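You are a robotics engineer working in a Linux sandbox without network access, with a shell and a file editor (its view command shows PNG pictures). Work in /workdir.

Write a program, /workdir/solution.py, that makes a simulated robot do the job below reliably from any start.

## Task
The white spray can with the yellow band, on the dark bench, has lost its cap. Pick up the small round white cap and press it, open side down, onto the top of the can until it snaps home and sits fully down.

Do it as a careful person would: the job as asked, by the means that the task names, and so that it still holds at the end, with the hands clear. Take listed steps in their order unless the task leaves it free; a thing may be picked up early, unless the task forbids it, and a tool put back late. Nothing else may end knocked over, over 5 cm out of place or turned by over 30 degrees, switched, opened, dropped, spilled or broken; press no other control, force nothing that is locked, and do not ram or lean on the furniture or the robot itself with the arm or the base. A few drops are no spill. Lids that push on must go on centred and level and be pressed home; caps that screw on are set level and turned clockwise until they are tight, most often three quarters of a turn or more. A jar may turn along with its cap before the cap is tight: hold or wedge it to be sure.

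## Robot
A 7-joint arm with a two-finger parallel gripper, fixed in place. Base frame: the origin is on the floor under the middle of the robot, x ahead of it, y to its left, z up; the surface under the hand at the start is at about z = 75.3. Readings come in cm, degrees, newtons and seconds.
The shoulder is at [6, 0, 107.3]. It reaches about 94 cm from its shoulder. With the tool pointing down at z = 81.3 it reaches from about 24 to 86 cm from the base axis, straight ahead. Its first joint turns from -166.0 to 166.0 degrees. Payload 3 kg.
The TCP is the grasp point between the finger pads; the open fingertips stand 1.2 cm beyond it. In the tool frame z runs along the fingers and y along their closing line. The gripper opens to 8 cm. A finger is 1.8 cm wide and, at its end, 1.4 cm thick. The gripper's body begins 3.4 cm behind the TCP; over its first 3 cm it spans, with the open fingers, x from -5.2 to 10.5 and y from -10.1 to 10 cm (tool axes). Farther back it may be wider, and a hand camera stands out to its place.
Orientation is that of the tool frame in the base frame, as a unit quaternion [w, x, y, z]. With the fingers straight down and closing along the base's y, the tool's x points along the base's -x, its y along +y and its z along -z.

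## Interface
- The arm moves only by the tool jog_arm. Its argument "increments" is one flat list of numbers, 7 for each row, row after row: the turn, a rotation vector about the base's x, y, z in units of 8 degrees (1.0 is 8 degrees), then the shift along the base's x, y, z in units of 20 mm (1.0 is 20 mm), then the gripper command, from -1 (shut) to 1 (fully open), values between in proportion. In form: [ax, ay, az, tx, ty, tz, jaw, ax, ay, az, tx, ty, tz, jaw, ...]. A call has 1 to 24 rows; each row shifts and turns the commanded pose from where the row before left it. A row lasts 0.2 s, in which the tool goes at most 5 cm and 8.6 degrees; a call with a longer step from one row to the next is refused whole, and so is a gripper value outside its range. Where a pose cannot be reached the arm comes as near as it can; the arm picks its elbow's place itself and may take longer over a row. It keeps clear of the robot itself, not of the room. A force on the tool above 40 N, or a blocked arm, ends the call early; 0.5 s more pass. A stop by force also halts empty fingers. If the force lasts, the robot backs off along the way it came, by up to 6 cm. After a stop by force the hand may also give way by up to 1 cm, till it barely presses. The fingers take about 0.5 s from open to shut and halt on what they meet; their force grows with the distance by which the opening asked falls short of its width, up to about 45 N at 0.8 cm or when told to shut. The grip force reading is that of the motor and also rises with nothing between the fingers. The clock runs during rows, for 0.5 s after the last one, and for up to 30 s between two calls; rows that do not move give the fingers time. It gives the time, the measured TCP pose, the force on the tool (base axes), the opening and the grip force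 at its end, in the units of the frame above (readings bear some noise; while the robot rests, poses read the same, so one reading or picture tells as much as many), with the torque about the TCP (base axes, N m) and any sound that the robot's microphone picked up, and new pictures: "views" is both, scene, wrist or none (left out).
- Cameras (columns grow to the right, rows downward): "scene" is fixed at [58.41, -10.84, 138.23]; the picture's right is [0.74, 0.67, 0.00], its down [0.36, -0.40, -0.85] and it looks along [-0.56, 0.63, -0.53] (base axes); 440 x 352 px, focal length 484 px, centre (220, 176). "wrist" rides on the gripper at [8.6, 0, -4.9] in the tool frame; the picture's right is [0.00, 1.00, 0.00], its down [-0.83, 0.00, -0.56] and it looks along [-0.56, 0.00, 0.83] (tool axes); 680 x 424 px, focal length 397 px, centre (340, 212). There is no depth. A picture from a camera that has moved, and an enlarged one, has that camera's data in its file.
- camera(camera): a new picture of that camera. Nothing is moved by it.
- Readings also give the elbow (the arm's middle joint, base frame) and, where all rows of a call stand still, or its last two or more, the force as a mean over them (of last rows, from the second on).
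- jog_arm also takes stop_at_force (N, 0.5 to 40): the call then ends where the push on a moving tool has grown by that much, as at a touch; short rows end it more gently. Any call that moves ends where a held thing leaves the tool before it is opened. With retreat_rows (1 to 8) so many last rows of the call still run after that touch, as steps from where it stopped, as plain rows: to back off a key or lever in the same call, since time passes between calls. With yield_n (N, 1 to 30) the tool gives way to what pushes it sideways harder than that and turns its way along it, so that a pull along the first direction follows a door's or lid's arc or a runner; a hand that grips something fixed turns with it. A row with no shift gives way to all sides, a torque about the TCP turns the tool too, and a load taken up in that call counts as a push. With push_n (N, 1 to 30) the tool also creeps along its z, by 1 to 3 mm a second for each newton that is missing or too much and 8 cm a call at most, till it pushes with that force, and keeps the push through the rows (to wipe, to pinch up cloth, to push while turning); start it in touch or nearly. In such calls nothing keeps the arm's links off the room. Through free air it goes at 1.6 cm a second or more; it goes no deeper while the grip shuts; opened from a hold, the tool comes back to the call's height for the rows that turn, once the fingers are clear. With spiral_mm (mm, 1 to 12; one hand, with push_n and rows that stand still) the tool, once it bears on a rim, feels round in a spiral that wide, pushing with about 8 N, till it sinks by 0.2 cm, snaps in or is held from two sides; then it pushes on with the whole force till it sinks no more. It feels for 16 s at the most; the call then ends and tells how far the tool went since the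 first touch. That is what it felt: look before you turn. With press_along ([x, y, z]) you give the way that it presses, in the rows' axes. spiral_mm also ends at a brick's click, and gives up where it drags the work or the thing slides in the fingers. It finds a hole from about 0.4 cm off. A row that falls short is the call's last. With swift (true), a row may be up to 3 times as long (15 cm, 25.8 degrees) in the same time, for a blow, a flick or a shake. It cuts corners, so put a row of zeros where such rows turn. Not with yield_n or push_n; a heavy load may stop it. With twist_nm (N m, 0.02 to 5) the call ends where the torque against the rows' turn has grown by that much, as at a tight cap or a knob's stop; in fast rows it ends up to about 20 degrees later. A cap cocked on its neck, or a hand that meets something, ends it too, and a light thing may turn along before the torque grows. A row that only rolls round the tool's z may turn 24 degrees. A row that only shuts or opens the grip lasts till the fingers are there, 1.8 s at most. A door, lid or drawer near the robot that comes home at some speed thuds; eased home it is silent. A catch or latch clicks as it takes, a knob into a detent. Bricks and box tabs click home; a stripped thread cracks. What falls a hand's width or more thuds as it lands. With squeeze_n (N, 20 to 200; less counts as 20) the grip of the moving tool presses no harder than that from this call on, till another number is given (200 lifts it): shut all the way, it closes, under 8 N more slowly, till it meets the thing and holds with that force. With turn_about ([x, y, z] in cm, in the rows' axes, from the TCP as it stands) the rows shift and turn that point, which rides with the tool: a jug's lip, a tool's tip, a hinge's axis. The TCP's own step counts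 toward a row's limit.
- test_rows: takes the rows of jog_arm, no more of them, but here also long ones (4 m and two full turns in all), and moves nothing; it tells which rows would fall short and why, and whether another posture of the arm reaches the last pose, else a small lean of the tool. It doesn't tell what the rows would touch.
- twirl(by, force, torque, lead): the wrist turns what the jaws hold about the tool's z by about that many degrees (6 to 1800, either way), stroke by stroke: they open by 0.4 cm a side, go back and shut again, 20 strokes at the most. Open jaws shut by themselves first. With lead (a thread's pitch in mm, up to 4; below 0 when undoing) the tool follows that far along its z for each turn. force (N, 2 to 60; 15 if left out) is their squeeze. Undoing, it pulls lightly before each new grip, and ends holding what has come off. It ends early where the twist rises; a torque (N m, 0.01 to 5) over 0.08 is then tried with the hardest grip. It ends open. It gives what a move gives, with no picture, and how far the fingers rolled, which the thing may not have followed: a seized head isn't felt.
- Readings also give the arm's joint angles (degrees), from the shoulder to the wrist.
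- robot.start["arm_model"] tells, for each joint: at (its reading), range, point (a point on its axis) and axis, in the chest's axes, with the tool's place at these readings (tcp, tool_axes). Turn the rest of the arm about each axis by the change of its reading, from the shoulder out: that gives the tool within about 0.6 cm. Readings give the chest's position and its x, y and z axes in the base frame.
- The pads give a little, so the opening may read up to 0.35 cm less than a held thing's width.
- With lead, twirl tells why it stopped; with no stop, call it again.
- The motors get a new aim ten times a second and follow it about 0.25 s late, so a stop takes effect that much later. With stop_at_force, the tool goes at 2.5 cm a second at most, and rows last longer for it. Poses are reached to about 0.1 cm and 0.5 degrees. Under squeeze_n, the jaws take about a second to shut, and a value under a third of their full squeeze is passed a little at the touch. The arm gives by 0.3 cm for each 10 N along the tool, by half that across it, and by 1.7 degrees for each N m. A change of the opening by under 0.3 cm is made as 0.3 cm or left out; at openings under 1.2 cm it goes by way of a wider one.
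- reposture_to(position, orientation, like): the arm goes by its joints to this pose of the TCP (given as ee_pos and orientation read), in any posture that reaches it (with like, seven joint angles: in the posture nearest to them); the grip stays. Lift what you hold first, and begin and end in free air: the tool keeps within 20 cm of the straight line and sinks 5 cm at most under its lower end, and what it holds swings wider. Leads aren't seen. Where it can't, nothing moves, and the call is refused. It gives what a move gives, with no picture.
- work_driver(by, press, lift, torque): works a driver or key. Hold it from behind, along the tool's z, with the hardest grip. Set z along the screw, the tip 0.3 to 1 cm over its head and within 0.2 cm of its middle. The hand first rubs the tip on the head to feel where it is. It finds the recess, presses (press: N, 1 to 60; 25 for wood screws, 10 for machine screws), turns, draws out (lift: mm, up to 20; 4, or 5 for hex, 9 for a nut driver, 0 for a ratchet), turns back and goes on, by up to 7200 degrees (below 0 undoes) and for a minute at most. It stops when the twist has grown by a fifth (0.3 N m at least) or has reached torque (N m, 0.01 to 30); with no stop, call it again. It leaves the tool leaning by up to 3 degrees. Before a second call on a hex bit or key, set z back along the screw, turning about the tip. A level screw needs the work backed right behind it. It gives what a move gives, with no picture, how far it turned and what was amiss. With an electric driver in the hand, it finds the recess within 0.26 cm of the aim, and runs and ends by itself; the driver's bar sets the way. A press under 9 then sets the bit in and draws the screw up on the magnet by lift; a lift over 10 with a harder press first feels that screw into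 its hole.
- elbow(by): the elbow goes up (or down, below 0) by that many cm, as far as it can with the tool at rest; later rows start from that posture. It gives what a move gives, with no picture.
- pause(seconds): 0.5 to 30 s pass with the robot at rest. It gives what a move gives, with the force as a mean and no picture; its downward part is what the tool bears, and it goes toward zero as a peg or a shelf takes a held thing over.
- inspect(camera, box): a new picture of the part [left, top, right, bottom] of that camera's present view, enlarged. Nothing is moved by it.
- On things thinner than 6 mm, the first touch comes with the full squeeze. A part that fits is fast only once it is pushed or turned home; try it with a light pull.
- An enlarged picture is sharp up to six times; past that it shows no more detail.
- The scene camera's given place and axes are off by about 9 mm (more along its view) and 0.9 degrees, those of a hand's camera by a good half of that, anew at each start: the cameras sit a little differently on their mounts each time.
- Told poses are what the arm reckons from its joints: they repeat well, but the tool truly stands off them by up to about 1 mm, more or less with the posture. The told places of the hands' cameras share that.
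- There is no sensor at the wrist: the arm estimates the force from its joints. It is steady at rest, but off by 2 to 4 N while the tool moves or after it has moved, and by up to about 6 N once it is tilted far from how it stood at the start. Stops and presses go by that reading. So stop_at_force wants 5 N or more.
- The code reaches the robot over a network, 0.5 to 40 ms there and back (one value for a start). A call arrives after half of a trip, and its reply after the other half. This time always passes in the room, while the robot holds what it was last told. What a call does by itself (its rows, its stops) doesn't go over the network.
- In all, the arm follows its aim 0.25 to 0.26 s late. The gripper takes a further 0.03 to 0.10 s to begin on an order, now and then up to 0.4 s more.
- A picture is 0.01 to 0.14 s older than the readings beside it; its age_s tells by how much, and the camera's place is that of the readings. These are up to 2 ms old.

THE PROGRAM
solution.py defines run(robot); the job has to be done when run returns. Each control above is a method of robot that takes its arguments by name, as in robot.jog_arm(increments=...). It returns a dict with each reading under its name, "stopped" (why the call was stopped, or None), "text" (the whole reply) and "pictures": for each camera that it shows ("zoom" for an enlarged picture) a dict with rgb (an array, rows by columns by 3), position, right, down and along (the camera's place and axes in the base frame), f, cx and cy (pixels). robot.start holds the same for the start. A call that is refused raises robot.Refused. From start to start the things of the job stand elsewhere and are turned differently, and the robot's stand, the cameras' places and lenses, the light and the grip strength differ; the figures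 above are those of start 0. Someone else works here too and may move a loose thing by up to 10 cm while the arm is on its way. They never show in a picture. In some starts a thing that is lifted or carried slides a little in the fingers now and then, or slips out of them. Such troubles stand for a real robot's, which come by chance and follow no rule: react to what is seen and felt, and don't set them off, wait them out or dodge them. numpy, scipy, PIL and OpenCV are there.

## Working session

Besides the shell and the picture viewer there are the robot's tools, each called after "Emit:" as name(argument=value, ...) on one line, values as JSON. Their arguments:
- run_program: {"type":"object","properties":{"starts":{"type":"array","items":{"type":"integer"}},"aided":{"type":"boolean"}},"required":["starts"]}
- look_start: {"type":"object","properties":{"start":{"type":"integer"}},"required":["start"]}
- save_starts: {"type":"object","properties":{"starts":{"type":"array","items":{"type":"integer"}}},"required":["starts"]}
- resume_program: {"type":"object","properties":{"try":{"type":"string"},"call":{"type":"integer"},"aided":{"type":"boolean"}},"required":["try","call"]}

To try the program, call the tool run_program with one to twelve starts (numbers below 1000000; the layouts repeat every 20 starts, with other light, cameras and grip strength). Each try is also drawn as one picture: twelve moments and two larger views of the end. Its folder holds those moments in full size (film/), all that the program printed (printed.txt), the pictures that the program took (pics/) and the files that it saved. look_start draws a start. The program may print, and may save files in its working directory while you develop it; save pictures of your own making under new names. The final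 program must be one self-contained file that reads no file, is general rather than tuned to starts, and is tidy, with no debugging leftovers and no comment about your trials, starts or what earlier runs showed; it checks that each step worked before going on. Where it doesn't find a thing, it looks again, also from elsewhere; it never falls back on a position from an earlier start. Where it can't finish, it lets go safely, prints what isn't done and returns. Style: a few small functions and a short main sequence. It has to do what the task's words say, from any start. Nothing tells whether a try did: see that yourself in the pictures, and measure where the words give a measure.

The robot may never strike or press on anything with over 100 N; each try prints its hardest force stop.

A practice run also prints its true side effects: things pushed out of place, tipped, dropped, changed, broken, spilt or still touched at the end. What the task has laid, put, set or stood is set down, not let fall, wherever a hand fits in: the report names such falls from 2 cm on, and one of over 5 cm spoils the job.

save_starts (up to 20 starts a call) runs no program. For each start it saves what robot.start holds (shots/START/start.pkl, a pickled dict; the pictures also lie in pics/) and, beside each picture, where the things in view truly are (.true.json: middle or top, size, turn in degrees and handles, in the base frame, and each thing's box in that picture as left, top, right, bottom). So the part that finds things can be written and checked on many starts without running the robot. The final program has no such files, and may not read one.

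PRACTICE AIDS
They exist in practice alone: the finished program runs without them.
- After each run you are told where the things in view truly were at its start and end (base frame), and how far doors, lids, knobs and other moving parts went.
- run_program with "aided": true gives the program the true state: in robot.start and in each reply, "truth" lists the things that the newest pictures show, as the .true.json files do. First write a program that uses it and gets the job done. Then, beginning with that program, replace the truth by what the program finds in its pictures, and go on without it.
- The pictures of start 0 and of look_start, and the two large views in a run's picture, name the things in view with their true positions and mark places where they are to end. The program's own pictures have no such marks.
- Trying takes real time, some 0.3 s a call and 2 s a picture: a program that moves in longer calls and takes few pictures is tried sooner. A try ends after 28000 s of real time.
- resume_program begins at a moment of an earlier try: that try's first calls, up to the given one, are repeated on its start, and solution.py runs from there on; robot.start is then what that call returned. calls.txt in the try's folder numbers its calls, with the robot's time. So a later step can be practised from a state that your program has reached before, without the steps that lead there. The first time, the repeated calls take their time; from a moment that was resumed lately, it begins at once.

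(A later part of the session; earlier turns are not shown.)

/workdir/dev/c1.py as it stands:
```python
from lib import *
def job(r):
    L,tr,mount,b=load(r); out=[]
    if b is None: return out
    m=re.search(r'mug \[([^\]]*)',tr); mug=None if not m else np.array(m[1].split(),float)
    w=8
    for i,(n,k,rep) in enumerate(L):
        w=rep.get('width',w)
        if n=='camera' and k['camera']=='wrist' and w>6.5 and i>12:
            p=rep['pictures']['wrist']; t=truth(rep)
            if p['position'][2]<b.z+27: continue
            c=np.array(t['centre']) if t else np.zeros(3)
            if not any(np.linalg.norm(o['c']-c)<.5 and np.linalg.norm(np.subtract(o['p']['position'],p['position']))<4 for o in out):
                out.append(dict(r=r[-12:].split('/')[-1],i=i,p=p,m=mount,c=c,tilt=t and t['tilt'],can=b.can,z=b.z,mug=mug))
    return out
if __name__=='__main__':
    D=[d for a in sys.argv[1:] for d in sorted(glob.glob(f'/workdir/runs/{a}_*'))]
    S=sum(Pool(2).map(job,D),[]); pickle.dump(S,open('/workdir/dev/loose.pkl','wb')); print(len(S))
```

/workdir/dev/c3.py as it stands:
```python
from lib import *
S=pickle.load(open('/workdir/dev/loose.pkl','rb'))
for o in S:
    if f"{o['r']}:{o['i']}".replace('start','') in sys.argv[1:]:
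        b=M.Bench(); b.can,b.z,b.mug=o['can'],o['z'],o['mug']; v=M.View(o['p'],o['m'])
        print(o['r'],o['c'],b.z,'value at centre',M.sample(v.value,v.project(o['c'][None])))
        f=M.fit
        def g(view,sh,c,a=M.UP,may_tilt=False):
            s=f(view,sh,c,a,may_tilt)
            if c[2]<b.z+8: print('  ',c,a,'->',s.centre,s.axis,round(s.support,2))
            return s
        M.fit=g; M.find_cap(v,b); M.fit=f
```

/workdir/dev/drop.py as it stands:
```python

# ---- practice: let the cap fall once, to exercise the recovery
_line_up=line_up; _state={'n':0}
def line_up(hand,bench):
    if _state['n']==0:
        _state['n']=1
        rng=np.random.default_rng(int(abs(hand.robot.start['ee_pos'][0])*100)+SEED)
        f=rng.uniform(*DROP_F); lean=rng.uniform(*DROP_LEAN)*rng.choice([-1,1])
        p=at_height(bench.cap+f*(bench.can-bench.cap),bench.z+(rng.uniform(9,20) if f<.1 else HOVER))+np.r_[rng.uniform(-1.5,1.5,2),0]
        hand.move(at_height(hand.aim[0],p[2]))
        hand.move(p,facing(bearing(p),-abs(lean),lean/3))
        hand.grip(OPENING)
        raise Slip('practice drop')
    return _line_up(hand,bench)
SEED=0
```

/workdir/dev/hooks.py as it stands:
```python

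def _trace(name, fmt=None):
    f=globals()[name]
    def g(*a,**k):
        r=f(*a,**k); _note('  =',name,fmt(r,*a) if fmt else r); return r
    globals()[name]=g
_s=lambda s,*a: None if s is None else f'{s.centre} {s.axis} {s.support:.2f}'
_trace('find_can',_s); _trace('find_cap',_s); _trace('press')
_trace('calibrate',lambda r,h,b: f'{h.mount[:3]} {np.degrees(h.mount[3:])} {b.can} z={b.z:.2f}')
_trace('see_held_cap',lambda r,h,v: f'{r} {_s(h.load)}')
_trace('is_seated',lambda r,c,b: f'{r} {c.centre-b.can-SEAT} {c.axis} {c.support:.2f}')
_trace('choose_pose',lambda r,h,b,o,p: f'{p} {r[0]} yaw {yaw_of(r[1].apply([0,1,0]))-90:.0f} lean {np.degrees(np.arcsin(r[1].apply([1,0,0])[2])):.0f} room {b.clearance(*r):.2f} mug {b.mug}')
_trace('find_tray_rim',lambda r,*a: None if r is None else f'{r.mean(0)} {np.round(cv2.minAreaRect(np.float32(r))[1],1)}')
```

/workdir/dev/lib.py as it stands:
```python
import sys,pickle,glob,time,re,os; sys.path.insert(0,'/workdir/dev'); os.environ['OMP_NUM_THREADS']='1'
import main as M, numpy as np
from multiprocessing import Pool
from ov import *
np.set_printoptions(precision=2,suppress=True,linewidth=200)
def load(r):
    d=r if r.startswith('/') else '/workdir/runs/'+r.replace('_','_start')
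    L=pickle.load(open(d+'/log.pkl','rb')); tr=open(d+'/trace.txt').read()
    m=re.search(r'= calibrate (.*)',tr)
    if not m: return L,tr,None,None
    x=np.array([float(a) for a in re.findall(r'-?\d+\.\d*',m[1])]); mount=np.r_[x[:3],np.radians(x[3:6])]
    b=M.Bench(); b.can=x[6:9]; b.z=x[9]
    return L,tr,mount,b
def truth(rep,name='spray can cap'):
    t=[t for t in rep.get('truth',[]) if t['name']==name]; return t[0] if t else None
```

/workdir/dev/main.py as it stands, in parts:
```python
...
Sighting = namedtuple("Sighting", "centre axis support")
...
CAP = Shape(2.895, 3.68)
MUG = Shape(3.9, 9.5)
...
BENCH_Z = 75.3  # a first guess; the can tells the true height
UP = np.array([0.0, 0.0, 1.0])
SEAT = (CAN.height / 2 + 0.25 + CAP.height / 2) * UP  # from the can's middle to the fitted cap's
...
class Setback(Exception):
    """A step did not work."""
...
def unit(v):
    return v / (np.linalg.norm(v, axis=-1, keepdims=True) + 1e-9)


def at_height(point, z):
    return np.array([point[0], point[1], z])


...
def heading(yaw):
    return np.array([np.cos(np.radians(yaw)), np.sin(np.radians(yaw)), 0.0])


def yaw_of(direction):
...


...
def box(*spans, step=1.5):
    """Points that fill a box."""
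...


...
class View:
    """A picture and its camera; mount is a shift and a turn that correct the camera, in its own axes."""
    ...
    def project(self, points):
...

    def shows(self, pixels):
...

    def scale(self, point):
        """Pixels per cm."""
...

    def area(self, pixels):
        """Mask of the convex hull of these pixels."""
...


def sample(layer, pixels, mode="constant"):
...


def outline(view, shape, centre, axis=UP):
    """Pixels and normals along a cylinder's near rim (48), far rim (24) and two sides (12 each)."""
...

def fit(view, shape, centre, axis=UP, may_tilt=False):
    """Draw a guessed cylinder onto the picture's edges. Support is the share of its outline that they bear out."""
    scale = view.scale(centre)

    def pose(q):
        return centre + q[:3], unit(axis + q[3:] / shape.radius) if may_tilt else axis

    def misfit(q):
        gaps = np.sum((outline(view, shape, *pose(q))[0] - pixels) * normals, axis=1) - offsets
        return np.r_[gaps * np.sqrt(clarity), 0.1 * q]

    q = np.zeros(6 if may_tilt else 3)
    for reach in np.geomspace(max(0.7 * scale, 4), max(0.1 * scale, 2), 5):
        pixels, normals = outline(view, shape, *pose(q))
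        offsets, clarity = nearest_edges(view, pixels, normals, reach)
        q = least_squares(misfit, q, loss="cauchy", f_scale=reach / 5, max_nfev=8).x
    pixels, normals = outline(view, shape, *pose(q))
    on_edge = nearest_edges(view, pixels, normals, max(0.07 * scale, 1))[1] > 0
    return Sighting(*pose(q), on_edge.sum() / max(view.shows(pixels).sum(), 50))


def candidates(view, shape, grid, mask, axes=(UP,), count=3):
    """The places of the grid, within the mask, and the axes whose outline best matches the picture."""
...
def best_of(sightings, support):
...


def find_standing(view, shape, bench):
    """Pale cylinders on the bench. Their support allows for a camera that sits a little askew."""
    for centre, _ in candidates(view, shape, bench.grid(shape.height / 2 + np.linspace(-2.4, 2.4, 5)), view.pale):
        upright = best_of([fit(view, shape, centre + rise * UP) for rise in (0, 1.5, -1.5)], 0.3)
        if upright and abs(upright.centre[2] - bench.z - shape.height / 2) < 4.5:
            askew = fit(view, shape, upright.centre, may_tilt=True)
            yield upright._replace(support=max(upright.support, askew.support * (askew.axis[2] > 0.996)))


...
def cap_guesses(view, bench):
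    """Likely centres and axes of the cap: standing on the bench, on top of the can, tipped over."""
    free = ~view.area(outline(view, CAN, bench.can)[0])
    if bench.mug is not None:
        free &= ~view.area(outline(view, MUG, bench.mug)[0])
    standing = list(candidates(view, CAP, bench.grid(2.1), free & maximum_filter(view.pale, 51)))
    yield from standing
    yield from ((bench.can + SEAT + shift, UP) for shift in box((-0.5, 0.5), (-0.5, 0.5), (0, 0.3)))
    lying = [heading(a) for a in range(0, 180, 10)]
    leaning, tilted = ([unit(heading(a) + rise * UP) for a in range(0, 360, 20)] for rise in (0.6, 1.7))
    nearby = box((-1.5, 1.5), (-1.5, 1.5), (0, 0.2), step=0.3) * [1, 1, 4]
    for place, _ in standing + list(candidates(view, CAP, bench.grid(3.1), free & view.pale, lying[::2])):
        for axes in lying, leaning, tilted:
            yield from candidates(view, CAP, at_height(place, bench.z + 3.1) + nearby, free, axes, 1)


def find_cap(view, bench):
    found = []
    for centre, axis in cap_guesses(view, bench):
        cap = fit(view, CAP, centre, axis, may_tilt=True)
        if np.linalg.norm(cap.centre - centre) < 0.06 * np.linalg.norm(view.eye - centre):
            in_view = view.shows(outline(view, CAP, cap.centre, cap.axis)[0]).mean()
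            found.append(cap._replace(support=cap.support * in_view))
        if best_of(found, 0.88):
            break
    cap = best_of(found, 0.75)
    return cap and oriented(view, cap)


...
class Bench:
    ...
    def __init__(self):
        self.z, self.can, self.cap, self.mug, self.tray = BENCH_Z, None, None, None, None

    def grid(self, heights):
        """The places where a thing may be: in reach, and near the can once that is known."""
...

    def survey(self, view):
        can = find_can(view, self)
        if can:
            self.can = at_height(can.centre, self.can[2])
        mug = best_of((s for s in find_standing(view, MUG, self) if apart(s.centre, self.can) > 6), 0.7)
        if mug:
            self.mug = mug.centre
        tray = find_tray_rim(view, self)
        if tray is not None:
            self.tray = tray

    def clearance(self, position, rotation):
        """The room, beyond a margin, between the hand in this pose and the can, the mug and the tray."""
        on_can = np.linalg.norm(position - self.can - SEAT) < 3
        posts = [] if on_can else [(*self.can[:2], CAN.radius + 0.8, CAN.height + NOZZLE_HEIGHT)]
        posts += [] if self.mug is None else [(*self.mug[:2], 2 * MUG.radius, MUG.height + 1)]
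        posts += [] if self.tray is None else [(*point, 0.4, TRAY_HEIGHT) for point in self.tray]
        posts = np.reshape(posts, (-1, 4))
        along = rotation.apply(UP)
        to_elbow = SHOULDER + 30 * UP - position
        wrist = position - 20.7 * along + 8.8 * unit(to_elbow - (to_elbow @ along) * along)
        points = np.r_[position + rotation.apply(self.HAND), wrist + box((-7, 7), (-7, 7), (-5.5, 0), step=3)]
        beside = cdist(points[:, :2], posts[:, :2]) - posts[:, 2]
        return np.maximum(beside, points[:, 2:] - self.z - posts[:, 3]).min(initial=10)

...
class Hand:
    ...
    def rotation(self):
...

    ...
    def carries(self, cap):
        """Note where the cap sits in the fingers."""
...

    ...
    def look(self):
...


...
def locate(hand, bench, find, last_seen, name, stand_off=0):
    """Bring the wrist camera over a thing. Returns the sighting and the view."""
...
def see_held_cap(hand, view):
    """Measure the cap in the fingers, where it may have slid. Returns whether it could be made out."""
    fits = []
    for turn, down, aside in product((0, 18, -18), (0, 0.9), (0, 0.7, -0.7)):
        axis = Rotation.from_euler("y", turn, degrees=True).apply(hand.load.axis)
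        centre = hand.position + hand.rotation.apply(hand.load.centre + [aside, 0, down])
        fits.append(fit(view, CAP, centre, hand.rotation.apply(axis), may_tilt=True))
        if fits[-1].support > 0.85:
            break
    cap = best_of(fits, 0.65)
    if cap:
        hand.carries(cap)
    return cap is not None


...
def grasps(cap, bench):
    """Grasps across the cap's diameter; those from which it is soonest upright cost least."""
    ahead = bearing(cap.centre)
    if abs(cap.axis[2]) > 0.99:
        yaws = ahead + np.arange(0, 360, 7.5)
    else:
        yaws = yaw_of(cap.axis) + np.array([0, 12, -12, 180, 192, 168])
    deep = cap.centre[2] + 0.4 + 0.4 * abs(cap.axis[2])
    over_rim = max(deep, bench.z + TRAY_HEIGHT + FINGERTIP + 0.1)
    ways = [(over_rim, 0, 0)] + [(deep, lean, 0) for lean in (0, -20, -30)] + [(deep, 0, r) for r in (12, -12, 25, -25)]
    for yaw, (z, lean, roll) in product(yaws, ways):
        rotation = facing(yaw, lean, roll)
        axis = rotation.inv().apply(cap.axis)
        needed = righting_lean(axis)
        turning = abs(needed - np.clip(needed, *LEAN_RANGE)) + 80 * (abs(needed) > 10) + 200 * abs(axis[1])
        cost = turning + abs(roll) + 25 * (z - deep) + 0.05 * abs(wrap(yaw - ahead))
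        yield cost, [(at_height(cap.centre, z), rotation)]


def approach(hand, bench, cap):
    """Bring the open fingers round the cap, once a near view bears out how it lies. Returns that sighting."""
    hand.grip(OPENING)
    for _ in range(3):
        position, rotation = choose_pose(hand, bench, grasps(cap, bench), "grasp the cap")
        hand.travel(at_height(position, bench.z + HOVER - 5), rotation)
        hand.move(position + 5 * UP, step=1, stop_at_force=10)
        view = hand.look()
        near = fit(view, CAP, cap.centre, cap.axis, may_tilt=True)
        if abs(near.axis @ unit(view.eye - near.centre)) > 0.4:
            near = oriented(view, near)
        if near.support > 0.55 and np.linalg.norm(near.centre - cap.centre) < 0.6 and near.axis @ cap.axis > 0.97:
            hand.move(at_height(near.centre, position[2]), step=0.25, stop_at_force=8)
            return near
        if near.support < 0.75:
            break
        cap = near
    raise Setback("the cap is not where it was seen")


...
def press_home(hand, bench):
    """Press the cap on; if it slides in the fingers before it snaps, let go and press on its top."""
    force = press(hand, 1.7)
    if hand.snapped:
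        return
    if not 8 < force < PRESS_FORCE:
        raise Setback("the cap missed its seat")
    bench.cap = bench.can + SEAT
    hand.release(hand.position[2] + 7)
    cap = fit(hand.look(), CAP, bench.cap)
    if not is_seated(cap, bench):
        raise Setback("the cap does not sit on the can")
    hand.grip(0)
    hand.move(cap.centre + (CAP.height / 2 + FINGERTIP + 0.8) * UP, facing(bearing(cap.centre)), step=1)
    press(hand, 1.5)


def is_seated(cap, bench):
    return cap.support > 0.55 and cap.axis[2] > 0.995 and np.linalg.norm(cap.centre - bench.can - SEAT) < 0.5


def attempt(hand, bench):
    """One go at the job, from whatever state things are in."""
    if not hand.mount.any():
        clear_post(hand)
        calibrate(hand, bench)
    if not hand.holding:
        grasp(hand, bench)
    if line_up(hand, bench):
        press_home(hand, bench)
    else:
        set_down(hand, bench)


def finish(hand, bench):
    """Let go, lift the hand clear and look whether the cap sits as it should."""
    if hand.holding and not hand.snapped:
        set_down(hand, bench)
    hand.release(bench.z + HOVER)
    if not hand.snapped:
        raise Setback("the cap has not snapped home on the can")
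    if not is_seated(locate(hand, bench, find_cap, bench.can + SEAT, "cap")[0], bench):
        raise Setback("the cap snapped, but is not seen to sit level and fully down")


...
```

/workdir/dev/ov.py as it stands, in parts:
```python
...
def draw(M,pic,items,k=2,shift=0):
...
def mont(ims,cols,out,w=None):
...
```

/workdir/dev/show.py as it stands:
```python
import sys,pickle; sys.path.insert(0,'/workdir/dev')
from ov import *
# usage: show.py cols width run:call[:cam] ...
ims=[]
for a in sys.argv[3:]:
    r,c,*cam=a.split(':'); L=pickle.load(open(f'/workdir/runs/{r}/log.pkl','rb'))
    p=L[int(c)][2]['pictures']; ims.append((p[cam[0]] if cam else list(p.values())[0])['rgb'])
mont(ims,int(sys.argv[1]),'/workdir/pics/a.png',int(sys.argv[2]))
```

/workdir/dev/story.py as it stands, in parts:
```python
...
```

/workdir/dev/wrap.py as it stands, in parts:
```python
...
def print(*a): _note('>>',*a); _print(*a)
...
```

```bash
cd /workdir; python3 dev/show.py 4 470 022_start40:33 022_start40:40 022_start40:54 022_start43:112; grep -h is_seated runs/02[012]*/trace.txt; python3 - <<'E'
import pickle
L=pickle.load(open('/workdir/runs/022_start40/log.pkl','rb'))
print([t for t in L[54][2]['truth'] if t['name']=='mug'])
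E
cd dev; python3 c1.py 019 021 022; python3 c3.py 022_40:33
```

```text
  = is_seated True [-0.02  0.01  0.06] [0. 0. 1.] 0.97
  = is_seated True [ 0.02  0.03 -0.02] [0. 0. 1.] 0.98
  = is_seated True [ 0.04 -0.   -0.06] [0. 0. 1.] 0.99
  = is_seated True [-0.    0.03 -0.04] [-0.  0.  1.] 0.98
  = is_seated True [-0.    0.09 -0.07] [0. 0. 1.] 0.98
  = is_seated True [-0.03  0.06 -0.02] [ 0. -0.  1.] 1.00
  = is_seated True [-0.02 -0.04 -0.08] [0. 0. 1.] 0.99
  = is_seated True [ 0.03 -0.01  0.04] [0. 0. 1.] 0.99
  = is_seated True [0.   0.01 0.  ] [0.   0.01 1.  ] 0.99
  = is_seated True [ 0.    0.02 -0.01] [-0.  0.  1.] 1.00
  = is_seated True [-0.03 -0.04  0.02] [0.   0.01 1.  ] 1.00
  = is_seated True [-0.06 -0.3   0.18] [0.01 0.07 1.  ] 0.91
  = is_seated True [-0.25 -0.17  0.3 ] [0.05 0.04 1.  ] 0.79
[{'name': 'mug', 'centre': [49.1, 74.0, 80.1], 'size': [11.6, 7.8, 9.5], 'yaw': 48.0, 'tilt': 0, 'foot_top_z': [75.3, 84.8], 'handles': [[52.7, 78.0, 80.9]]}]
267
022_start40 [35.4 74.5 78.6] 75.29 value at centre [189.12]
   [35.8  75.   77.39] [0. 0. 1.] -> [35.46 74.41 78.02] [-0.15 -0.26  0.95] 0.59
   [37.   66.6  77.39] [0. 0. 1.] -> [36.7  66.56 76.88] [0.06 0.16 0.99] 0.24
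   [35.2  64.2  77.39] [0. 0. 1.] -> [35.06 64.31 76.02] [0.02 0.02 1.  ] 0.25
   [35.39 74.32 78.39] [0.5  0.87 0.  ] -> [35.37 74.36 78.3 ] [0.56 0.82 0.13] 0.64
   [35.39 74.32 78.39] [ 0.43 -0.74  0.51] -> [35.69 75.12 77.13] [ 0.49 -0.76  0.43] 0.73
   [35.12 74.32 78.39] [-0.09 -0.5   0.86] -> [35.   74.24 78.59] [-0.08 -0.5   0.86] 0.5
   [35.5  65.92 78.39] [-0.77  0.64  0.  ] -> [35.66 66.37 77.12] [-0.75  0.66 -0.01] 0.49
   [36.05 65.65 78.39] [-0.43 -0.74  0.51] -> [36.34 66.39 76.08] [-0.44 -0.74  0.5 ] 0.26
   [36.86 66.46 78.39] [-0.25 -0.44  0.86] -> [36.34 66.19 79.3 ] [-0.27 -0.4   0.88] 0.27
   [33.97 64.34 79.19] [-0.77  0.64  0.  ] -> [33.67 63.97 80.32] [-0.78  0.63  0.05] 0.51
   [36.15 65.7  78.39] [-0.43 -0.74  0.51] -> [35.47 64.81 80.99] [-0.45 -0.73  0.51] 0.23
   [35.06 64.34 78.39] [-0.25 -0.44  0.86] -> [35.   64.35 77.32] [-0.16 -0.28  0.95] 0.39
   [35.34 74.26 78.39] [0.5  0.87 0.  ] -> [35.45 74.51 78.07] [0.55 0.83 0.1 ] 0.64
   [35.34 74.54 78.39] [ 0.43 -0.74  0.51] -> [35.68 75.14 77.08] [ 0.49 -0.75  0.44] 0.7
   [35.06 73.99 79.19] [-0.09 -0.5   0.86] -> [35.13 74.13 78.62] [-0.1  -0.48  0.87] 0.48
   [34.19 64.66 78.39] [-0.77  0.64  0.  ] -> [33.98 64.41 79.11] [-0.78  0.63  0.04] 0.5
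   [34.46 63.85 78.39] [-0.43 -0.74  0.51] -> [33.87 63.01 81.42] [-0.35 -0.62  0.7 ] 0.23
   [35.01 64.12 79.19] [-0.25 -0.44  0.86] -> [34.01 62.71 82.63] [-0.19 -0.29  0.94] 0.47
   [34.85 65.37 78.39] [-0.77  0.64  0.  ] -> [34.69 65.26 78.61] [-0.77  0.64  0.02] 0.45
   [35.94 65.37 79.19] [-0.43 -0.74  0.51] -> [35.63 65.07 80.12] [-0.45 -0.73  0.51] 0.23
   [36.48 65.92 79.19] [-0.25 -0.44  0.86] -> [36.32 66.   80.55] [-0.23 -0.35  0.91] 0.29
```

View /workdir/pics/a.png

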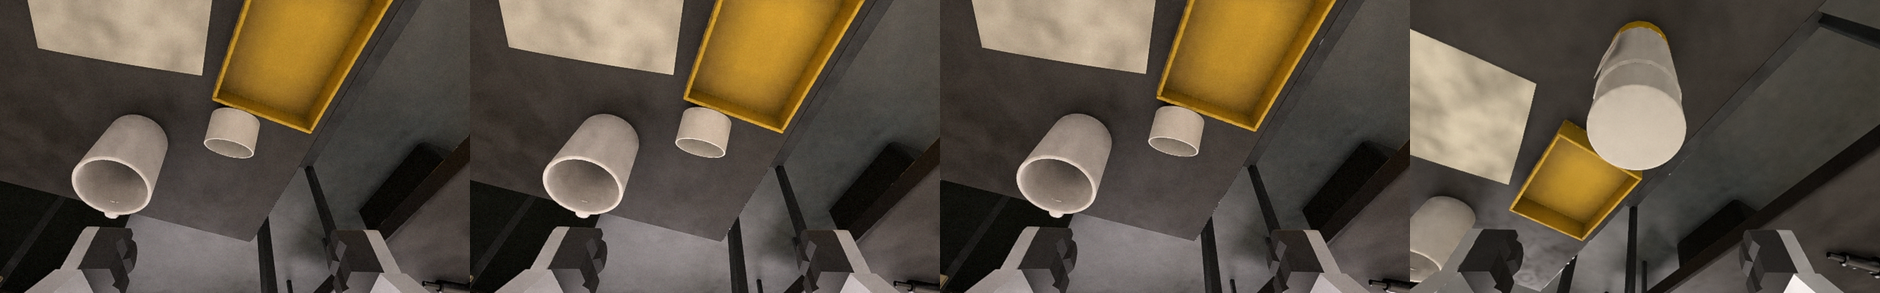

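```bash
cd /workdir/dev; python3 - <<'E'
s=open('main.py').read()
a=s.index('    yield from ((bench.can + SEAT + shift'); b=s.index('def find_cap')
s=s[:a]+'''    yield bench.can + SEAT, UP
    tipped = [[unit(heading(a) + rise * UP) for a in range(0, 360, 24)] for rise in (0, 0.3, 0.65, 1.2, 2.4)]
    nearby = box((-1.5, 1.5), (-1.5, 1.5), (0, 0.2), step=0.3) * [1, 1, 4]
    for place, _ in standing + list(candidates(view, CAP, bench.grid(3.1), free & view.pale, tipped[0])):
        for axes in tipped:
            yield from candidates(view, CAP, at_height(place, bench.z + 3.1) + nearby, free, axes, 1)


'''+s[b:]
s=s.replace('''        self.z, self.can, self.cap, self.mug, self.tray = BENCH_Z, None, None, None, None
''','''        self.z, self.can, self.cap, self.mug, self.tray = BENCH_Z, None, None, None, None
        self.handle = []  # the places round the mug where its handle may be
''')
s=s.replace('''            self.mug = mug.centre
''','''            ring = mug.centre + 2.5 * UP + [5.6 * heading(a) for a in range(0, 360, 10)]
            self.mug, self.handle = mug.centre, ring[sample(~view.pale, view.project(ring)) < 1]
''')
s=s.replace('''[(*self.mug[:2], 2 * MUG.radius, MUG.height + 1)]
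''','''[(*self.mug[:2], MUG.radius + 0.8, MUG.height + 0.5)]
        posts += [(*point[:2], 2.6, MUG.height) for point in self.handle]
''')
open('main.py','w').write(s)
E
python3 c2.py; cat > c5.py <<'E'
from lib import *
L,tr,mount,b=load(sys.argv[1])
for i in sys.argv[2:]:
    v=M.View(L[int(i)][2]['pictures']['wrist'],mount); b.survey(v); s=M.find_cap(v,b)
    print(s,b.mug,[round(M.yaw_of(h-b.mug)) for h in b.handle], b.tray is not None)
O=sorted([(round(b.clearance(*p[0]),2),round(c),p[0][1].as_euler('ZYX',degrees=True).round().tolist()) for c,p in M.grasps(s,b)])[::-1]; print(O[:4])
E
python3 c5.py 022_40 16 30 54;python3 c5.py 021_40 16 30 33
```

```text
visible 117 found 115 time 2.496429563908095
true support [0.76 0.77 0.78 0.79 0.83 0.85 0.85 0.86 0.88 0.89 0.91 0.91 0.92 0.93 0.93 0.93 0.93 0.93 0.93 0.94]
false support [0.78 0.79 0.79 0.89 0.9  0.93 0.96 0.97]
err [0.36 0.38 0.4  0.4  0.45 0.46 0.46 0.48 0.52 0.58 0.7  1.04]
019_start42 52 180 32 None; 019_start42 55 180 30 None; Sighting(centre=array([26.11, 67.56, 77.62]), axis=array([0., 0., 1.]), support=np.float64(1.0)) [48.52 73.01 79.8 ] [0, 10, 20, 30, 40, 50, 60, 70, 80, 90, 100, 180, -170, -160, -150, -140, -130, -120, -110, -40, -20, -10] True
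Sighting(centre=array([34.97, 73.85, 78.58]), axis=array([-0.53, -0.6 , -0.59]), support=np.float64(0.90625)) [48.55 73.01 79.86] [0, 10, 20, 30, 40, 50, 60, 70, 80, 180, -170, -160, -150, -140, -130, -120, -110, -10] True
Sighting(centre=array([35.42, 74.38, 78.88]), axis=array([-0.42, -0.48, -0.77]), support=np.float64(1.0)) [48.31 72.93 79.95] [0, 10, 20, 30, 40, 50, 60, 70, 80, -170, -160, -150, -140, -130, -120, -110, -10] True
[(np.float64(0.37), 264, [37.0, 0.0, 155.0]), (np.float64(0.37), 228, [-143.0, 0.0, -155.0]), (np.float64(0.13), 286, [49.0, 0.0, 155.0]), (np.float64(0.13), 249, [-131.0, 0.0, -155.0])]
Sighting(centre=array([26.13, 67.58, 77.56]), axis=array([0.  , 0.01, 1.  ]), support=np.float64(0.9791666666666666)) [48.55 73.   79.76] [0, 10, 20, 30, 40, 50, 60, 70, 80, 90, 100, 180, -170, -160, -150, -140, -130, -120, -110, -20, -10] True
Sighting(centre=array([36.16, 76.23, 78.41]), axis=array([-0.69, -0.72, -0.02]), support=np.float64(1.0)) [48.54 73.   79.76] [0, 10, 20, 30, 40, 50, 60, 70, 80, 180, -170, -160, -150, -140, -130, -120, -110, -10] True
Sighting(centre=array([36.19, 76.25, 78.41]), axis=array([-0.69, -0.72, -0.01]), support=np.float64(0.9895833333333334)) [48.36 72.91 79.83] [0, 10, 20, 30, 40, 50, 60, 70, 80, 180, -170, -160, -150, -140, -130, -120, -110, -10] True
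[(np.float64(-0.02), 215, [34.0, 0.0, 155.0]), (np.float64(-0.02), 179, [-146.0, 0.0, -155.0]), (np.float64(-0.46), 207, [58.0, 0.0, 155.0]), (np.float64(-0.46), 169, [-122.0, 0.0, -155.0])]
```

```bash
cd /workdir; sed -i 's/for r in (12, -12, 25, -25)/for r in (14, -14, 28, -28)/' dev/main.py;  (cat dev/main.py dev/wrap.py dev/hooks.py dev/drop.py; echo "DROP_F=(0.15,0.85);DROP_LEAN=(0,25)") | sed 's/if f<.1 else HOVER/if f<.1 else 20.5/' > solution.py
```

```text
(no output)
```

View /workdir/pics/a.png

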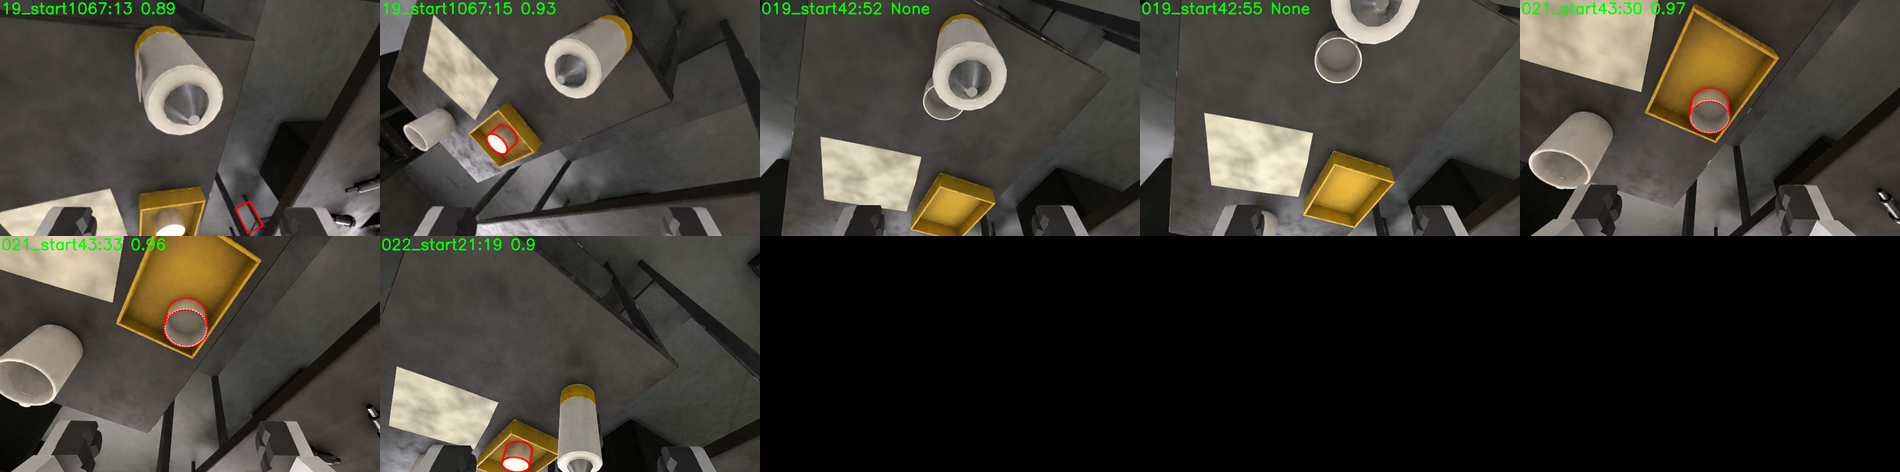

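Emit:
run_program(starts=[1,2,4,6,7,9,11,12], aided=true)

```text
start 1: the program ran to its end; ended at 769 s after 266 calls; force stops 0; side effects: spray can/cap on the floor; picture: runs/023_start1/film.png
truly, at the start (base frame, cm): spray can middle [6.2, 53.9, 83.0], turned -105.0 degrees; spray can cap middle [19.6, 70.0, 77.6], turned 50.0 degrees
truly, at the end (base frame, cm): spray can middle [6.2, 53.9, 83.0], turned -105.0 degrees
Setback: practice drop.
Setback: the cap is nowhere to be seen.
Setback: the cap is nowhere to be seen.
Setback: the cap is nowhere to be seen.
Setback: the cap is nowhere to be seen.
Setback: the cap is nowhere to be seen.
Setback: the cap is nowhere to be seen.
Not done: the cap has not snapped home on the can.

start 2: the program ran to its end; ended at 199 s after 115 calls; force stops 0; side effects: spray can/cap tipped; picture: runs/023_start2/film.png
truly, at the start (base frame, cm): spray can middle [19.6, 33.3, 82.7], turned -139.0 degrees; cotton rag middle [41.1, 49.8, 75.0], its own corners [[43.4, 37.4, 75.0], [53.5, 52.1, 75.0], [38.7, 62.0, 75.0], [28.9, 47.6, 75.0]], 100% lying open
truly, at the end (base frame, cm): spray can middle [19.6, 33.3, 82.7], turned -139.0 degrees; spray can cap middle [32.9, 45.5, 77.0], turned -43.0 degrees; cotton rag middle [41.3, 49.7, 75.0], its own corners [[43.9, 37.4, 75.0], [53.7, 52.3, 75.0], [38.7, 61.9, 75.0], [29.2, 47.0, 75.0]], 100% lying open; counting tray middle [28.5, 62.4, 76.7], turned 45.0 degrees; mug middle [51.6, 67.6, 79.7], turned 45.0 degrees
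Setback: the cap slipped out of the fingers.
Setback: the cap slipped out of the fingers.
Setback: the cap is not where it was seen.
Setback: the cap is not where it was seen.
Setback: the cap is not where it was seen.
Setback: the cap is not where it was seen.
Setback: the cap is not where it was seen.
Setback: the cap is not where it was seen.
Not done: the cap has not snapped home on the can.

start 4: the program ran to its end; ended at 110 s after 70 calls; force stops 0; side effects: none; picture: runs/023_start4/film.png
truly, at the start (base frame, cm): spray can middle [25.1, 44.0, 83.4], turned 110.0 degrees; piercing punch middle [-15.7, 65.7, 87.6], turned 38.0 degrees; piercing punch middle [-9.9, 72.2, 87.6], turned -161.0 degrees; piercing punch middle [-3.3, 78.1, 87.6], turned 43.0 degrees; piercing punch middle [3.3, 84.5, 87.6], turned 2.0 degrees
truly, at the end (base frame, cm): spray can middle [25.0, 44.0, 83.4], turned 110.0 degrees; spray can cap middle [25.0, 44.0, 90.9], turned 30.0 degrees; cotton rag middle [42.4, 56.3, 75.8], its own corners [[44.2, 43.8, 75.8], [54.8, 58.1, 75.8], [40.5, 68.5, 75.8], [30.1, 54.5, 75.8]], 100% lying open; counting tray middle [30.0, 69.4, 77.5], turned 43.0 degrees
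Setback: practice drop.
Done: the cap has snapped home and sits fully down on the can.

start 6: the program ran to its end; ended at 855 s after 284 calls; force stops 0; side effects: spray can/cap tipped; spray can/cap on the floor; picture: runs/023_start6/film.png
truly, at the start (base frame, cm): spray can middle [38.7, 25.7, 83.3], turned 152.0 degrees; piercing punch middle [26.8, 61.4, 87.5], turned -5.0 degrees; piercing punch middle [35.5, 62.1, 87.5], turned 156.0 degrees
truly, at the end (base frame, cm): spray can middle [38.7, 25.7, 83.3], turned 152.0 degrees
Setback: practice drop.
Setback: the cap is nowhere to be seen.
Setback: the cap is nowhere to be seen.
Setback: the cap is nowhere to be seen.
Setback: the cap is nowhere to be seen.
Setback: the cap is nowhere to be seen.
Setback: the cap is nowhere to be seen.
Not done: the cap has not snapped home on the can.

start 7: the program ran to its end; ended at 153 s after 94 calls; force stops 0; side effects: none; picture: runs/023_start7/film.png
truly, at the start (base frame, cm): spray can middle [3.1, 41.5, 82.4], turned 43.0 degrees
truly, at the end (base frame, cm): spray can middle [3.0, 41.5, 82.4], turned 43.0 degrees; spray can cap middle [3.0, 41.5, 89.9], turned 95.0 degrees; piercing punch middle [-21.1, 63.6, 86.6], turned 40.0 degrees; counting tray middle [24.5, 68.7, 76.4], turned 45.0 degrees
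Setback: practice drop.
Done: the cap has snapped home and sits fully down on the can.

start 9: the program ran to its end; ended at 88 s after 62 calls; force stops 0; side effects: none; picture: runs/023_start9/film.png
truly, at the start (base frame, cm): spray can middle [14.3, 46.8, 83.2], turned -80.0 degrees; piercing punch middle [-16.7, 60.3, 87.4], turned 42.0 degrees; piercing punch middle [-11.3, 67.2, 87.4], turned -156.0 degrees
truly, at the end (base frame, cm): spray can middle [14.3, 46.7, 83.2], turned -80.0 degrees; spray can cap middle [14.3, 46.7, 90.7], turned -63.0 degrees; piercing punch middle [-11.3, 67.2, 87.4], turned -156.0 degrees; counting tray middle [28.7, 67.3, 77.3], turned 47.0 degrees; piercing punch middle [-5.2, 73.6, 87.4], turned 47.0 degrees; piercing punch middle [-16.7, 60.3, 87.4], turned 42.0 degrees; cotton rag middle [41.9, 55.1, 75.6], its own corners [[44.7, 42.8, 75.6], [54.2, 57.9, 75.6], [39.1, 67.2, 75.6], [29.8, 52.5, 75.6]], 100% lying open; piercing punch middle [0.9, 80.4, 87.4], turned 7.0 degrees; piercing punch middle [7.3, 86.4, 87.4], turned 7.0 degrees
Setback: practice drop.
Not done: the cap snapped, but is not seen to sit level and fully down.

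start 11: the program ran to its end; ended at 85 s after 59 calls; force stops 0; side effects: none; picture: runs/023_start11/film.png
truly, at the start (base frame, cm): spray can middle [29.9, 27.6, 81.7], turned -18.0 degrees
truly, at the end (base frame, cm): spray can middle [29.9, 27.6, 81.7], turned -18.0 degrees; spray can cap middle [29.9, 27.6, 89.2], turned 3.0 degrees; cotton rag middle [40.4, 53.1, 74.1], its own corners [[43.4, 40.9, 74.1], [52.7, 56.0, 74.1], [37.5, 65.2, 74.1], [28.4, 50.2, 74.1]], 100% lying open; counting tray middle [27.0, 65.2, 75.8], turned 48.0 degrees
Setback: practice drop.
Done: the cap has snapped home and sits fully down on the can.

start 12: the program ran to its end; ended at 130 s after 82 calls; force stops 0; side effects: none; picture: runs/023_start12/film.png
truly, at the start (base frame, cm): spray can middle [13.3, 40.1, 83.2], turned 111.0 degrees; piercing punch middle [-16.0, 62.5, 87.4], turned 42.0 degrees; piercing punch middle [-10.5, 69.3, 87.4], turned -157.0 degrees; piercing punch middle [-4.3, 75.6, 87.4], turned 46.0 degrees; piercing punch middle [1.8, 82.4, 87.4], turned 6.0 degrees
truly, at the end (base frame, cm): spray can middle [13.3, 40.2, 83.2], turned 111.0 degrees; spray can cap middle [13.3, 40.2, 90.6], turned 156.0 degrees; piercing punch middle [-10.5, 69.3, 87.4], turned -157.0 degrees; piercing punch middle [-16.0, 62.5, 87.4], turned 42.0 degrees; counting tray middle [29.5, 69.0, 77.2], turned 47.0 degrees; cotton rag middle [42.6, 56.7, 75.5], its own corners [[45.3, 44.4, 75.5], [55.0, 59.3, 75.5], [39.9, 68.9, 75.5], [30.5, 54.2, 75.5]], 100% lying open; piercing punch middle [-4.3, 75.6, 87.4], turned 46.0 degrees
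Setback: practice drop.
Done: the cap has snapped home and sits fully down on the can.
```

```bash
cd /workdir; N=16 python3 dev/story.py 023 2; grep -h is_seated runs/023*/trace.txt; grep -n 'wrist' runs/023_start2/trace.txt | tail -4 | cut -c1-120; tail -7 runs/023_start9/trace.txt | cut -c1-150; grep calibrate runs/023_start9/trace.txt
```

```text
== 023_start2
   >> Setback: the cap slipped out of the fingers. 
   [28.59 62.4 77.15] [-0. 0.01 1. ] 0.99 #29 T:28.6, 62.4, 77.2, 0
   grasp the cap [28.59 62.4 77.95] yaw -267 lean -0 room 0.79 
   >> Setback: the cap slipped out of the fingers. 
   [29.58 66.1 77.32] [-0.01 -0.04 -1. ] 0.96 #42 T:-
   [29.56 66.17 77.18] [-0.01 -0.05 -1. ] 0.94 #45 T:-
   grasp the cap [29.56 66.17 79.66] yaw 70 lean -0 room 0.10 
   set the cap down [33.21 45.53 79.14] yaw -208 lean -2 room 3.01 
   [33.1 45.91 75.9 ] [-0.04 -0.06 -1. ] 0.90 #63 T:32.9, 45.5, 77.0, 180
   grasp the cap [33.1 45.91 76.7 ] yaw -233 lean -30 room 0.85 
   >> Setback: the cap is not where it was seen. 
   [33.12 45.88 76.14] [-0. -0.07 -1. ] 0.94 #72 T:32.9, 45.5, 77.0, 180
   grasp the cap [33.12 45.88 76.94] yaw -218 lean -30 room 3.28 
   >> Setback: the cap is not where it was seen. 
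   [33.17 45.87 75.86] [-0.03 -0.06 -1. ] 0.91 #81 T:32.9, 45.5, 77.0, 180
   grasp the cap [33.17 45.87 76.66] yaw -203 lean -30 room 3.24 
  = is_seated True [-0.1  -0.08  0.02] [0. 0. 1.] 1.00
  = is_seated True [-0.04 -0.21  0.27] [0.01 0.06 1.  ] 0.79
  = is_seated True [-0.12 -0.3   0.26] [0.02 0.06 1.  ] 0.82
  = is_seated True [-0.05 -0.33  0.25] [-0.01  0.06  1.  ] 0.81
  = is_seated False [-0.14 -0.4   0.34] [-0.01  0.06  1.  ] 0.76
143:#99 wrist [(can, 19.6, 33.3, 82.7, 0), (cap, 32.9, 45.5, 77.0, 180), (ray, 28.5, 62.4, 76.7, 0)]
152:#104 wrist [(can, 19.6, 33.3, 82.7, 0), (cap, 32.9, 45.5, 77.0, 180), (ray, 28.5, 62.4, 76.7, 0)]
157:#108 wrist [(can, 19.6, 33.3, 82.7, 0), (cap, 32.9, 45.5, 77.0, 180), (ray, 28.5, 62.4, 76.7, 0)]
166:#113 wrist [(can, 19.6, 33.3, 82.7, 0), (cap, 32.9, 45.5, 77.0, 180), (ray, 28.5, 62.4, 76.7, 0)]
#59 test every row is in reach
#60 jog [] t=86.5 p=[14.11, 46.9, 100.86] F=[-0.4, 0.1, 0.8] w=7.99 
#61 jog [] t=88.4 p=[14.12, 46.9, 100.86] F=[0.6, -0.8, -0.1] w=7.99 
#62 wrist [(can, 14.3, 46.7, 83.2, 0), (cap, 14.3, 46.7, 90.7, 0), (ray, 28.7, 67.3, 77.3, 0)]
  = find_cap [14.16 46.39 91.02] [-0.01  0.06  1.  ] 0.76
  = is_seated False [-0.14 -0.4   0.34] [-0.01  0.06  1.  ] 0.76
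>> Not done: the cap snapped, but is not seen to sit level and fully down.
  = calibrate [-0.05 -0.3   0.35] [ 0.07 -0.4  -0.01] [14.26 46.77 82.  ] z=75.45
```

```bash
cd /workdir/dev; cat > d1.py <<'E'
from lib import *
ims=[]
def crop(p,m,items,c,k=3):
    v=M.View(p,m); im=draw(M,p,items,k,m); mm=v.project(c)*k; h=5.5*v.scale(c)*k
    return np.array(Image.fromarray(im).crop((mm[0]-h,mm[1]-h,mm[0]+h,mm[1]+h)))
if __name__=='__main__':
    L,tr,m,b=load('023_9'); p=L[62][2]['pictures']['wrist']; v=M.View(p,m); c=b.can+M.SEAT
    ims+=[crop(p,m,[(M.CAP,M.Sighting(c,M.UP,1))],c),crop(p,m,[(M.CAP,M.fit(v,M.CAP,c,M.UP,True))],c)]
    L,tr,m,b=load('023_2'); p=L[63][2]['pictures']['wrist']; v=M.View(p,m); s=M.find_cap(v,b); ims+=[crop(p,m,[(M.CAP,s)],s.centre,4)]
    p=L[68][2]['pictures']['wrist']; v=M.View(p,m); n=M.fit(v,M.CAP,s.centre,s.axis,True); ims+=[crop(p,m,[(M.CAP,n)],s.centre,2)]; print(s,n)
    mont(ims,4,'/workdir/pics/a.png',450)
E
python3 d1.py
```

```text
Sighting(centre=array([33.09, 45.9 , 75.96]), axis=array([-0.03, -0.06, -1.  ]), support=np.float64(0.8854166666666666)) Sighting(centre=array([32.87, 45.55, 76.38]), axis=array([-0.05,  0.04, -1.  ]), support=np.float64(0.4166666666666667))
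```

View /workdir/pics/a.png

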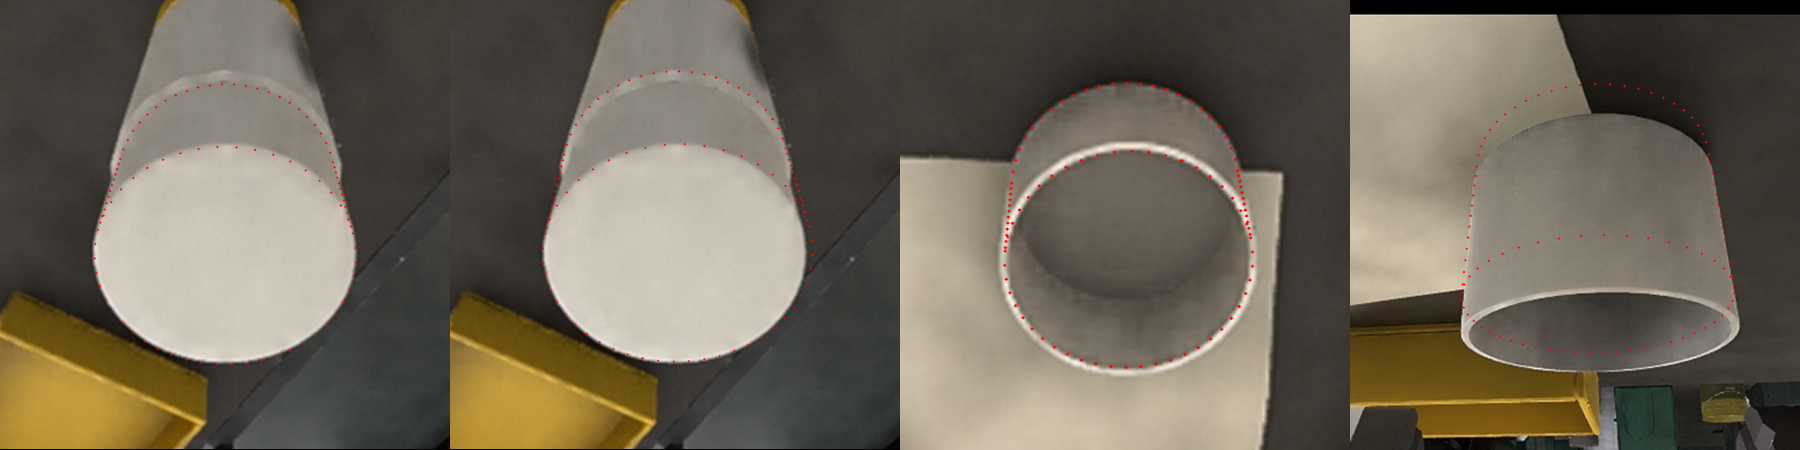

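```bash
cd /workdir/dev; python3 - <<'E'
s=open('main.py').read()
s=s.replace("def fit(view, shape, centre, axis=UP, may_tilt=False):","def fit(view, shape, centre, axis=UP, may_tilt=False, slack=0.7):").replace("max(0.7 * scale, 4)","max(slack * scale, 4)")
s=s.replace('''def find_standing(''','''def fit_cap(view, guesses, slack=0.7):
    """The first good fit of the cap from these centres and axes, or else the best one."""
    fits = []
    for centre, axis in guesses:
        fits.append(fit(view, CAP, centre, axis, True, slack))
        if fits[-1].support > 0.88:
            break
    return best_of(fits, -1)


def find_standing(''')
s=s.replace('''    fits = []
    for turn, down, aside in product((0, 18, -18), (0, 0.9), (0, 0.7, -0.7)):
        axis = Rotation.from_euler("y", turn, degrees=True).apply(hand.load.axis)
        centre = hand.position + hand.rotation.apply(hand.load.centre + [aside, 0, down])
        fits.append(fit(view, CAP, centre, hand.rotation.apply(axis), may_tilt=True))
        if fits[-1].support > 0.85:
            break
    cap = best_of(fits, 0.65)
    if cap:
        hand.carries(cap)
    return cap is not None
''','''    shifts = [(aside, 0, down) for down in (0, 0.9) for aside in (0, 0.7, -0.7)]
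    centres = hand.position + hand.rotation.apply(hand.load.centre + shifts)
    axes = (hand.rotation * Rotation.from_euler("y", [[0], [18], [-18]], degrees=True)).apply(hand.load.axis)
    cap = fit_cap(view, [(centre, axis) for axis in axes for centre in centres])
    if cap.support > 0.65:
        hand.carries(cap)
    return cap.support > 0.65


def is_seated(view, bench):
    """Whether the cap shows level and fully down on the can."""
    seat = bench.can + SEAT
    cap = fit_cap(view, [(seat + (x, y, 0), UP) for x, y in product((0, 0.25, -0.25), repeat=2)], slack=0.15)
    return cap.support > 0.75 and cap.axis[2] > 0.998 and np.linalg.norm(cap.centre - seat) < 0.4
''')
s=s.replace('''        near = fit(view, CAP, cap.centre, cap.axis, may_tilt=True)
''','''        near = fit_cap(view, [(cap.centre + rise * UP, cap.axis) for rise in (0, 0.6, 1.2, -0.6)])
''')
a=s.index('def is_seated(cap, bench)'); b=s.index('def attempt'); s=s[:a]+s[b:]
s=s.replace('''    cap = fit(hand.look(), CAP, bench.cap)
    if not is_seated(cap, bench):
        raise Setback("the cap does not sit on the can")
''','''    cap = fit(hand.look(), CAP, bench.cap + 0.3 * UP, slack=0.4)
    if cap.support < 0.55 or np.linalg.norm(cap.centre - bench.cap) > 0.8:
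        raise Setback("the cap does not rest on the can")
''')
s=s.replace('''    if not is_seated(locate(hand, bench, find_cap, bench.can + SEAT, "cap")[0], bench):
''','''    if not is_seated(hand.look(), bench):
''')
s=s.replace('''        if np.linalg.norm(cap.centre - centre) < 0.06 * np.linalg.norm(view.eye - centre):
            in_view = view.shows(outline(view, CAP, cap.centre, cap.axis)[0]).mean()
            found.append(cap._replace(support=cap.support * in_view))
''','''        pixels = outline(view, CAP, cap.centre, cap.axis)[0]
        drift = np.linalg.norm(cap.centre - centre) / np.linalg.norm(view.eye - centre)
        if drift < 0.06 and np.sum(view.pale & view.area(pixels)) > 0.12 * np.sum(view.area(pixels)):
            found.append(cap._replace(support=cap.support * view.shows(pixels).mean()))
''')
open('main.py','w').write(s)
h=open('hooks.py').read()
h=h.replace("_trace('is_seated',lambda r,c,b: f'{r} {c.centre-b.can-SEAT} {c.axis} {c.support:.2f}')","_trace('is_seated',lambda r,v,b: f'{r} {b.can+SEAT}'); _trace('fit_cap',_s)")
open('hooks.py','w').write(h)
E
cat > d2.py <<'E'
from lib import *
for d in sorted(glob.glob('/workdir/runs/02[0-3]_*')):
    tr=open(d+'/trace.txt').read()
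    if 'is_seated' not in tr: continue
    L,tr,m,b=load(d); v=M.View(L[-1][2]['pictures']['wrist'],m); seat=b.can+M.SEAT
    c=M.fit_cap(v,[(seat+(x,y,0),M.UP) for x,y in M.product((0,.25,-.25),repeat=2)],.15)
    print(d[-9:],M.is_seated(v,b),c.centre-seat,round(np.degrees(np.arccos(c.axis[2])),1),round(c.support,2),end=' | ')
L,tr,m,b=load('023_2'); s=M.find_cap(M.View(L[63][2]['pictures']['wrist'],m),b)
print(M.fit_cap(M.View(L[68][2]['pictures']['wrist'],m),[(s.centre+r*M.UP,s.axis) for r in (0,.6,1.2,-.6)]))
E
python3 d2.py; python3 c2.py
```

```text
start1067 True [-0.01  0.01  0.05] 0.1 0.97 | 0_start35 True [ 0.   -0.04  0.02] 0.2 0.98 | 0_start40 True [0.04 0.   0.03] 0.2 0.99 | 0_start42 True [-0.01  0.04  0.06] 0.1 0.98 | 0_start43 True [ 0.04 -0.    0.03] 0.2 0.96 | 0_start45 True [-0.04 -0.01  0.04] 0.2 1.0 | 1_start42 True [-0.02 -0.03  0.01] 0.2 0.99 | 1_start45 True [ 0.02 -0.03  0.04] 0.1 0.99 | 2_start21 True [0.03 0.01 0.05] 0.4 1.0 | 2_start22 True [0.   0.03 0.05] 0.3 0.99 | 2_start23 True [-0.   -0.03  0.01] 0.4 1.0 | 2_start43 True [-0.09 -0.07  0.01] 0.3 0.99 | 2_start46 True [ 0.01 -0.    0.01] 0.4 0.94 | 3_start11 True [-0.08 -0.08  0.03] 0.1 1.0 | 3_start12 True [-0.04  0.06  0.04] 0.2 0.99 | 23_start4 True [-0.06 -0.08  0.  ] 0.3 1.0 | 23_start7 True [-0.06 -0.04  0.04] 0.3 1.0 | 23_start9 True [-0.   -0.06 -0.  ] 0.2 0.99 | Sighting(centre=array([32.86, 45.55, 77.11]), axis=array([ 0.01, -0.01, -1.  ]), support=np.float64(0.9791666666666666))
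visible 117 found 115 time 2.826364375232311
true support [0.76 0.77 0.78 0.79 0.83 0.85 0.85 0.86 0.88 0.89 0.91 0.91 0.92 0.93 0.93 0.93 0.93 0.93 0.93 0.94]
false support [0.78 0.79 0.79 0.89 0.9  0.93 0.96 0.97]
err [0.36 0.38 0.4  0.4  0.45 0.46 0.46 0.48 0.52 0.58 0.7  1.04]
019_start42 52 180 32 None; 019_start42 55 180 30 None; 
```

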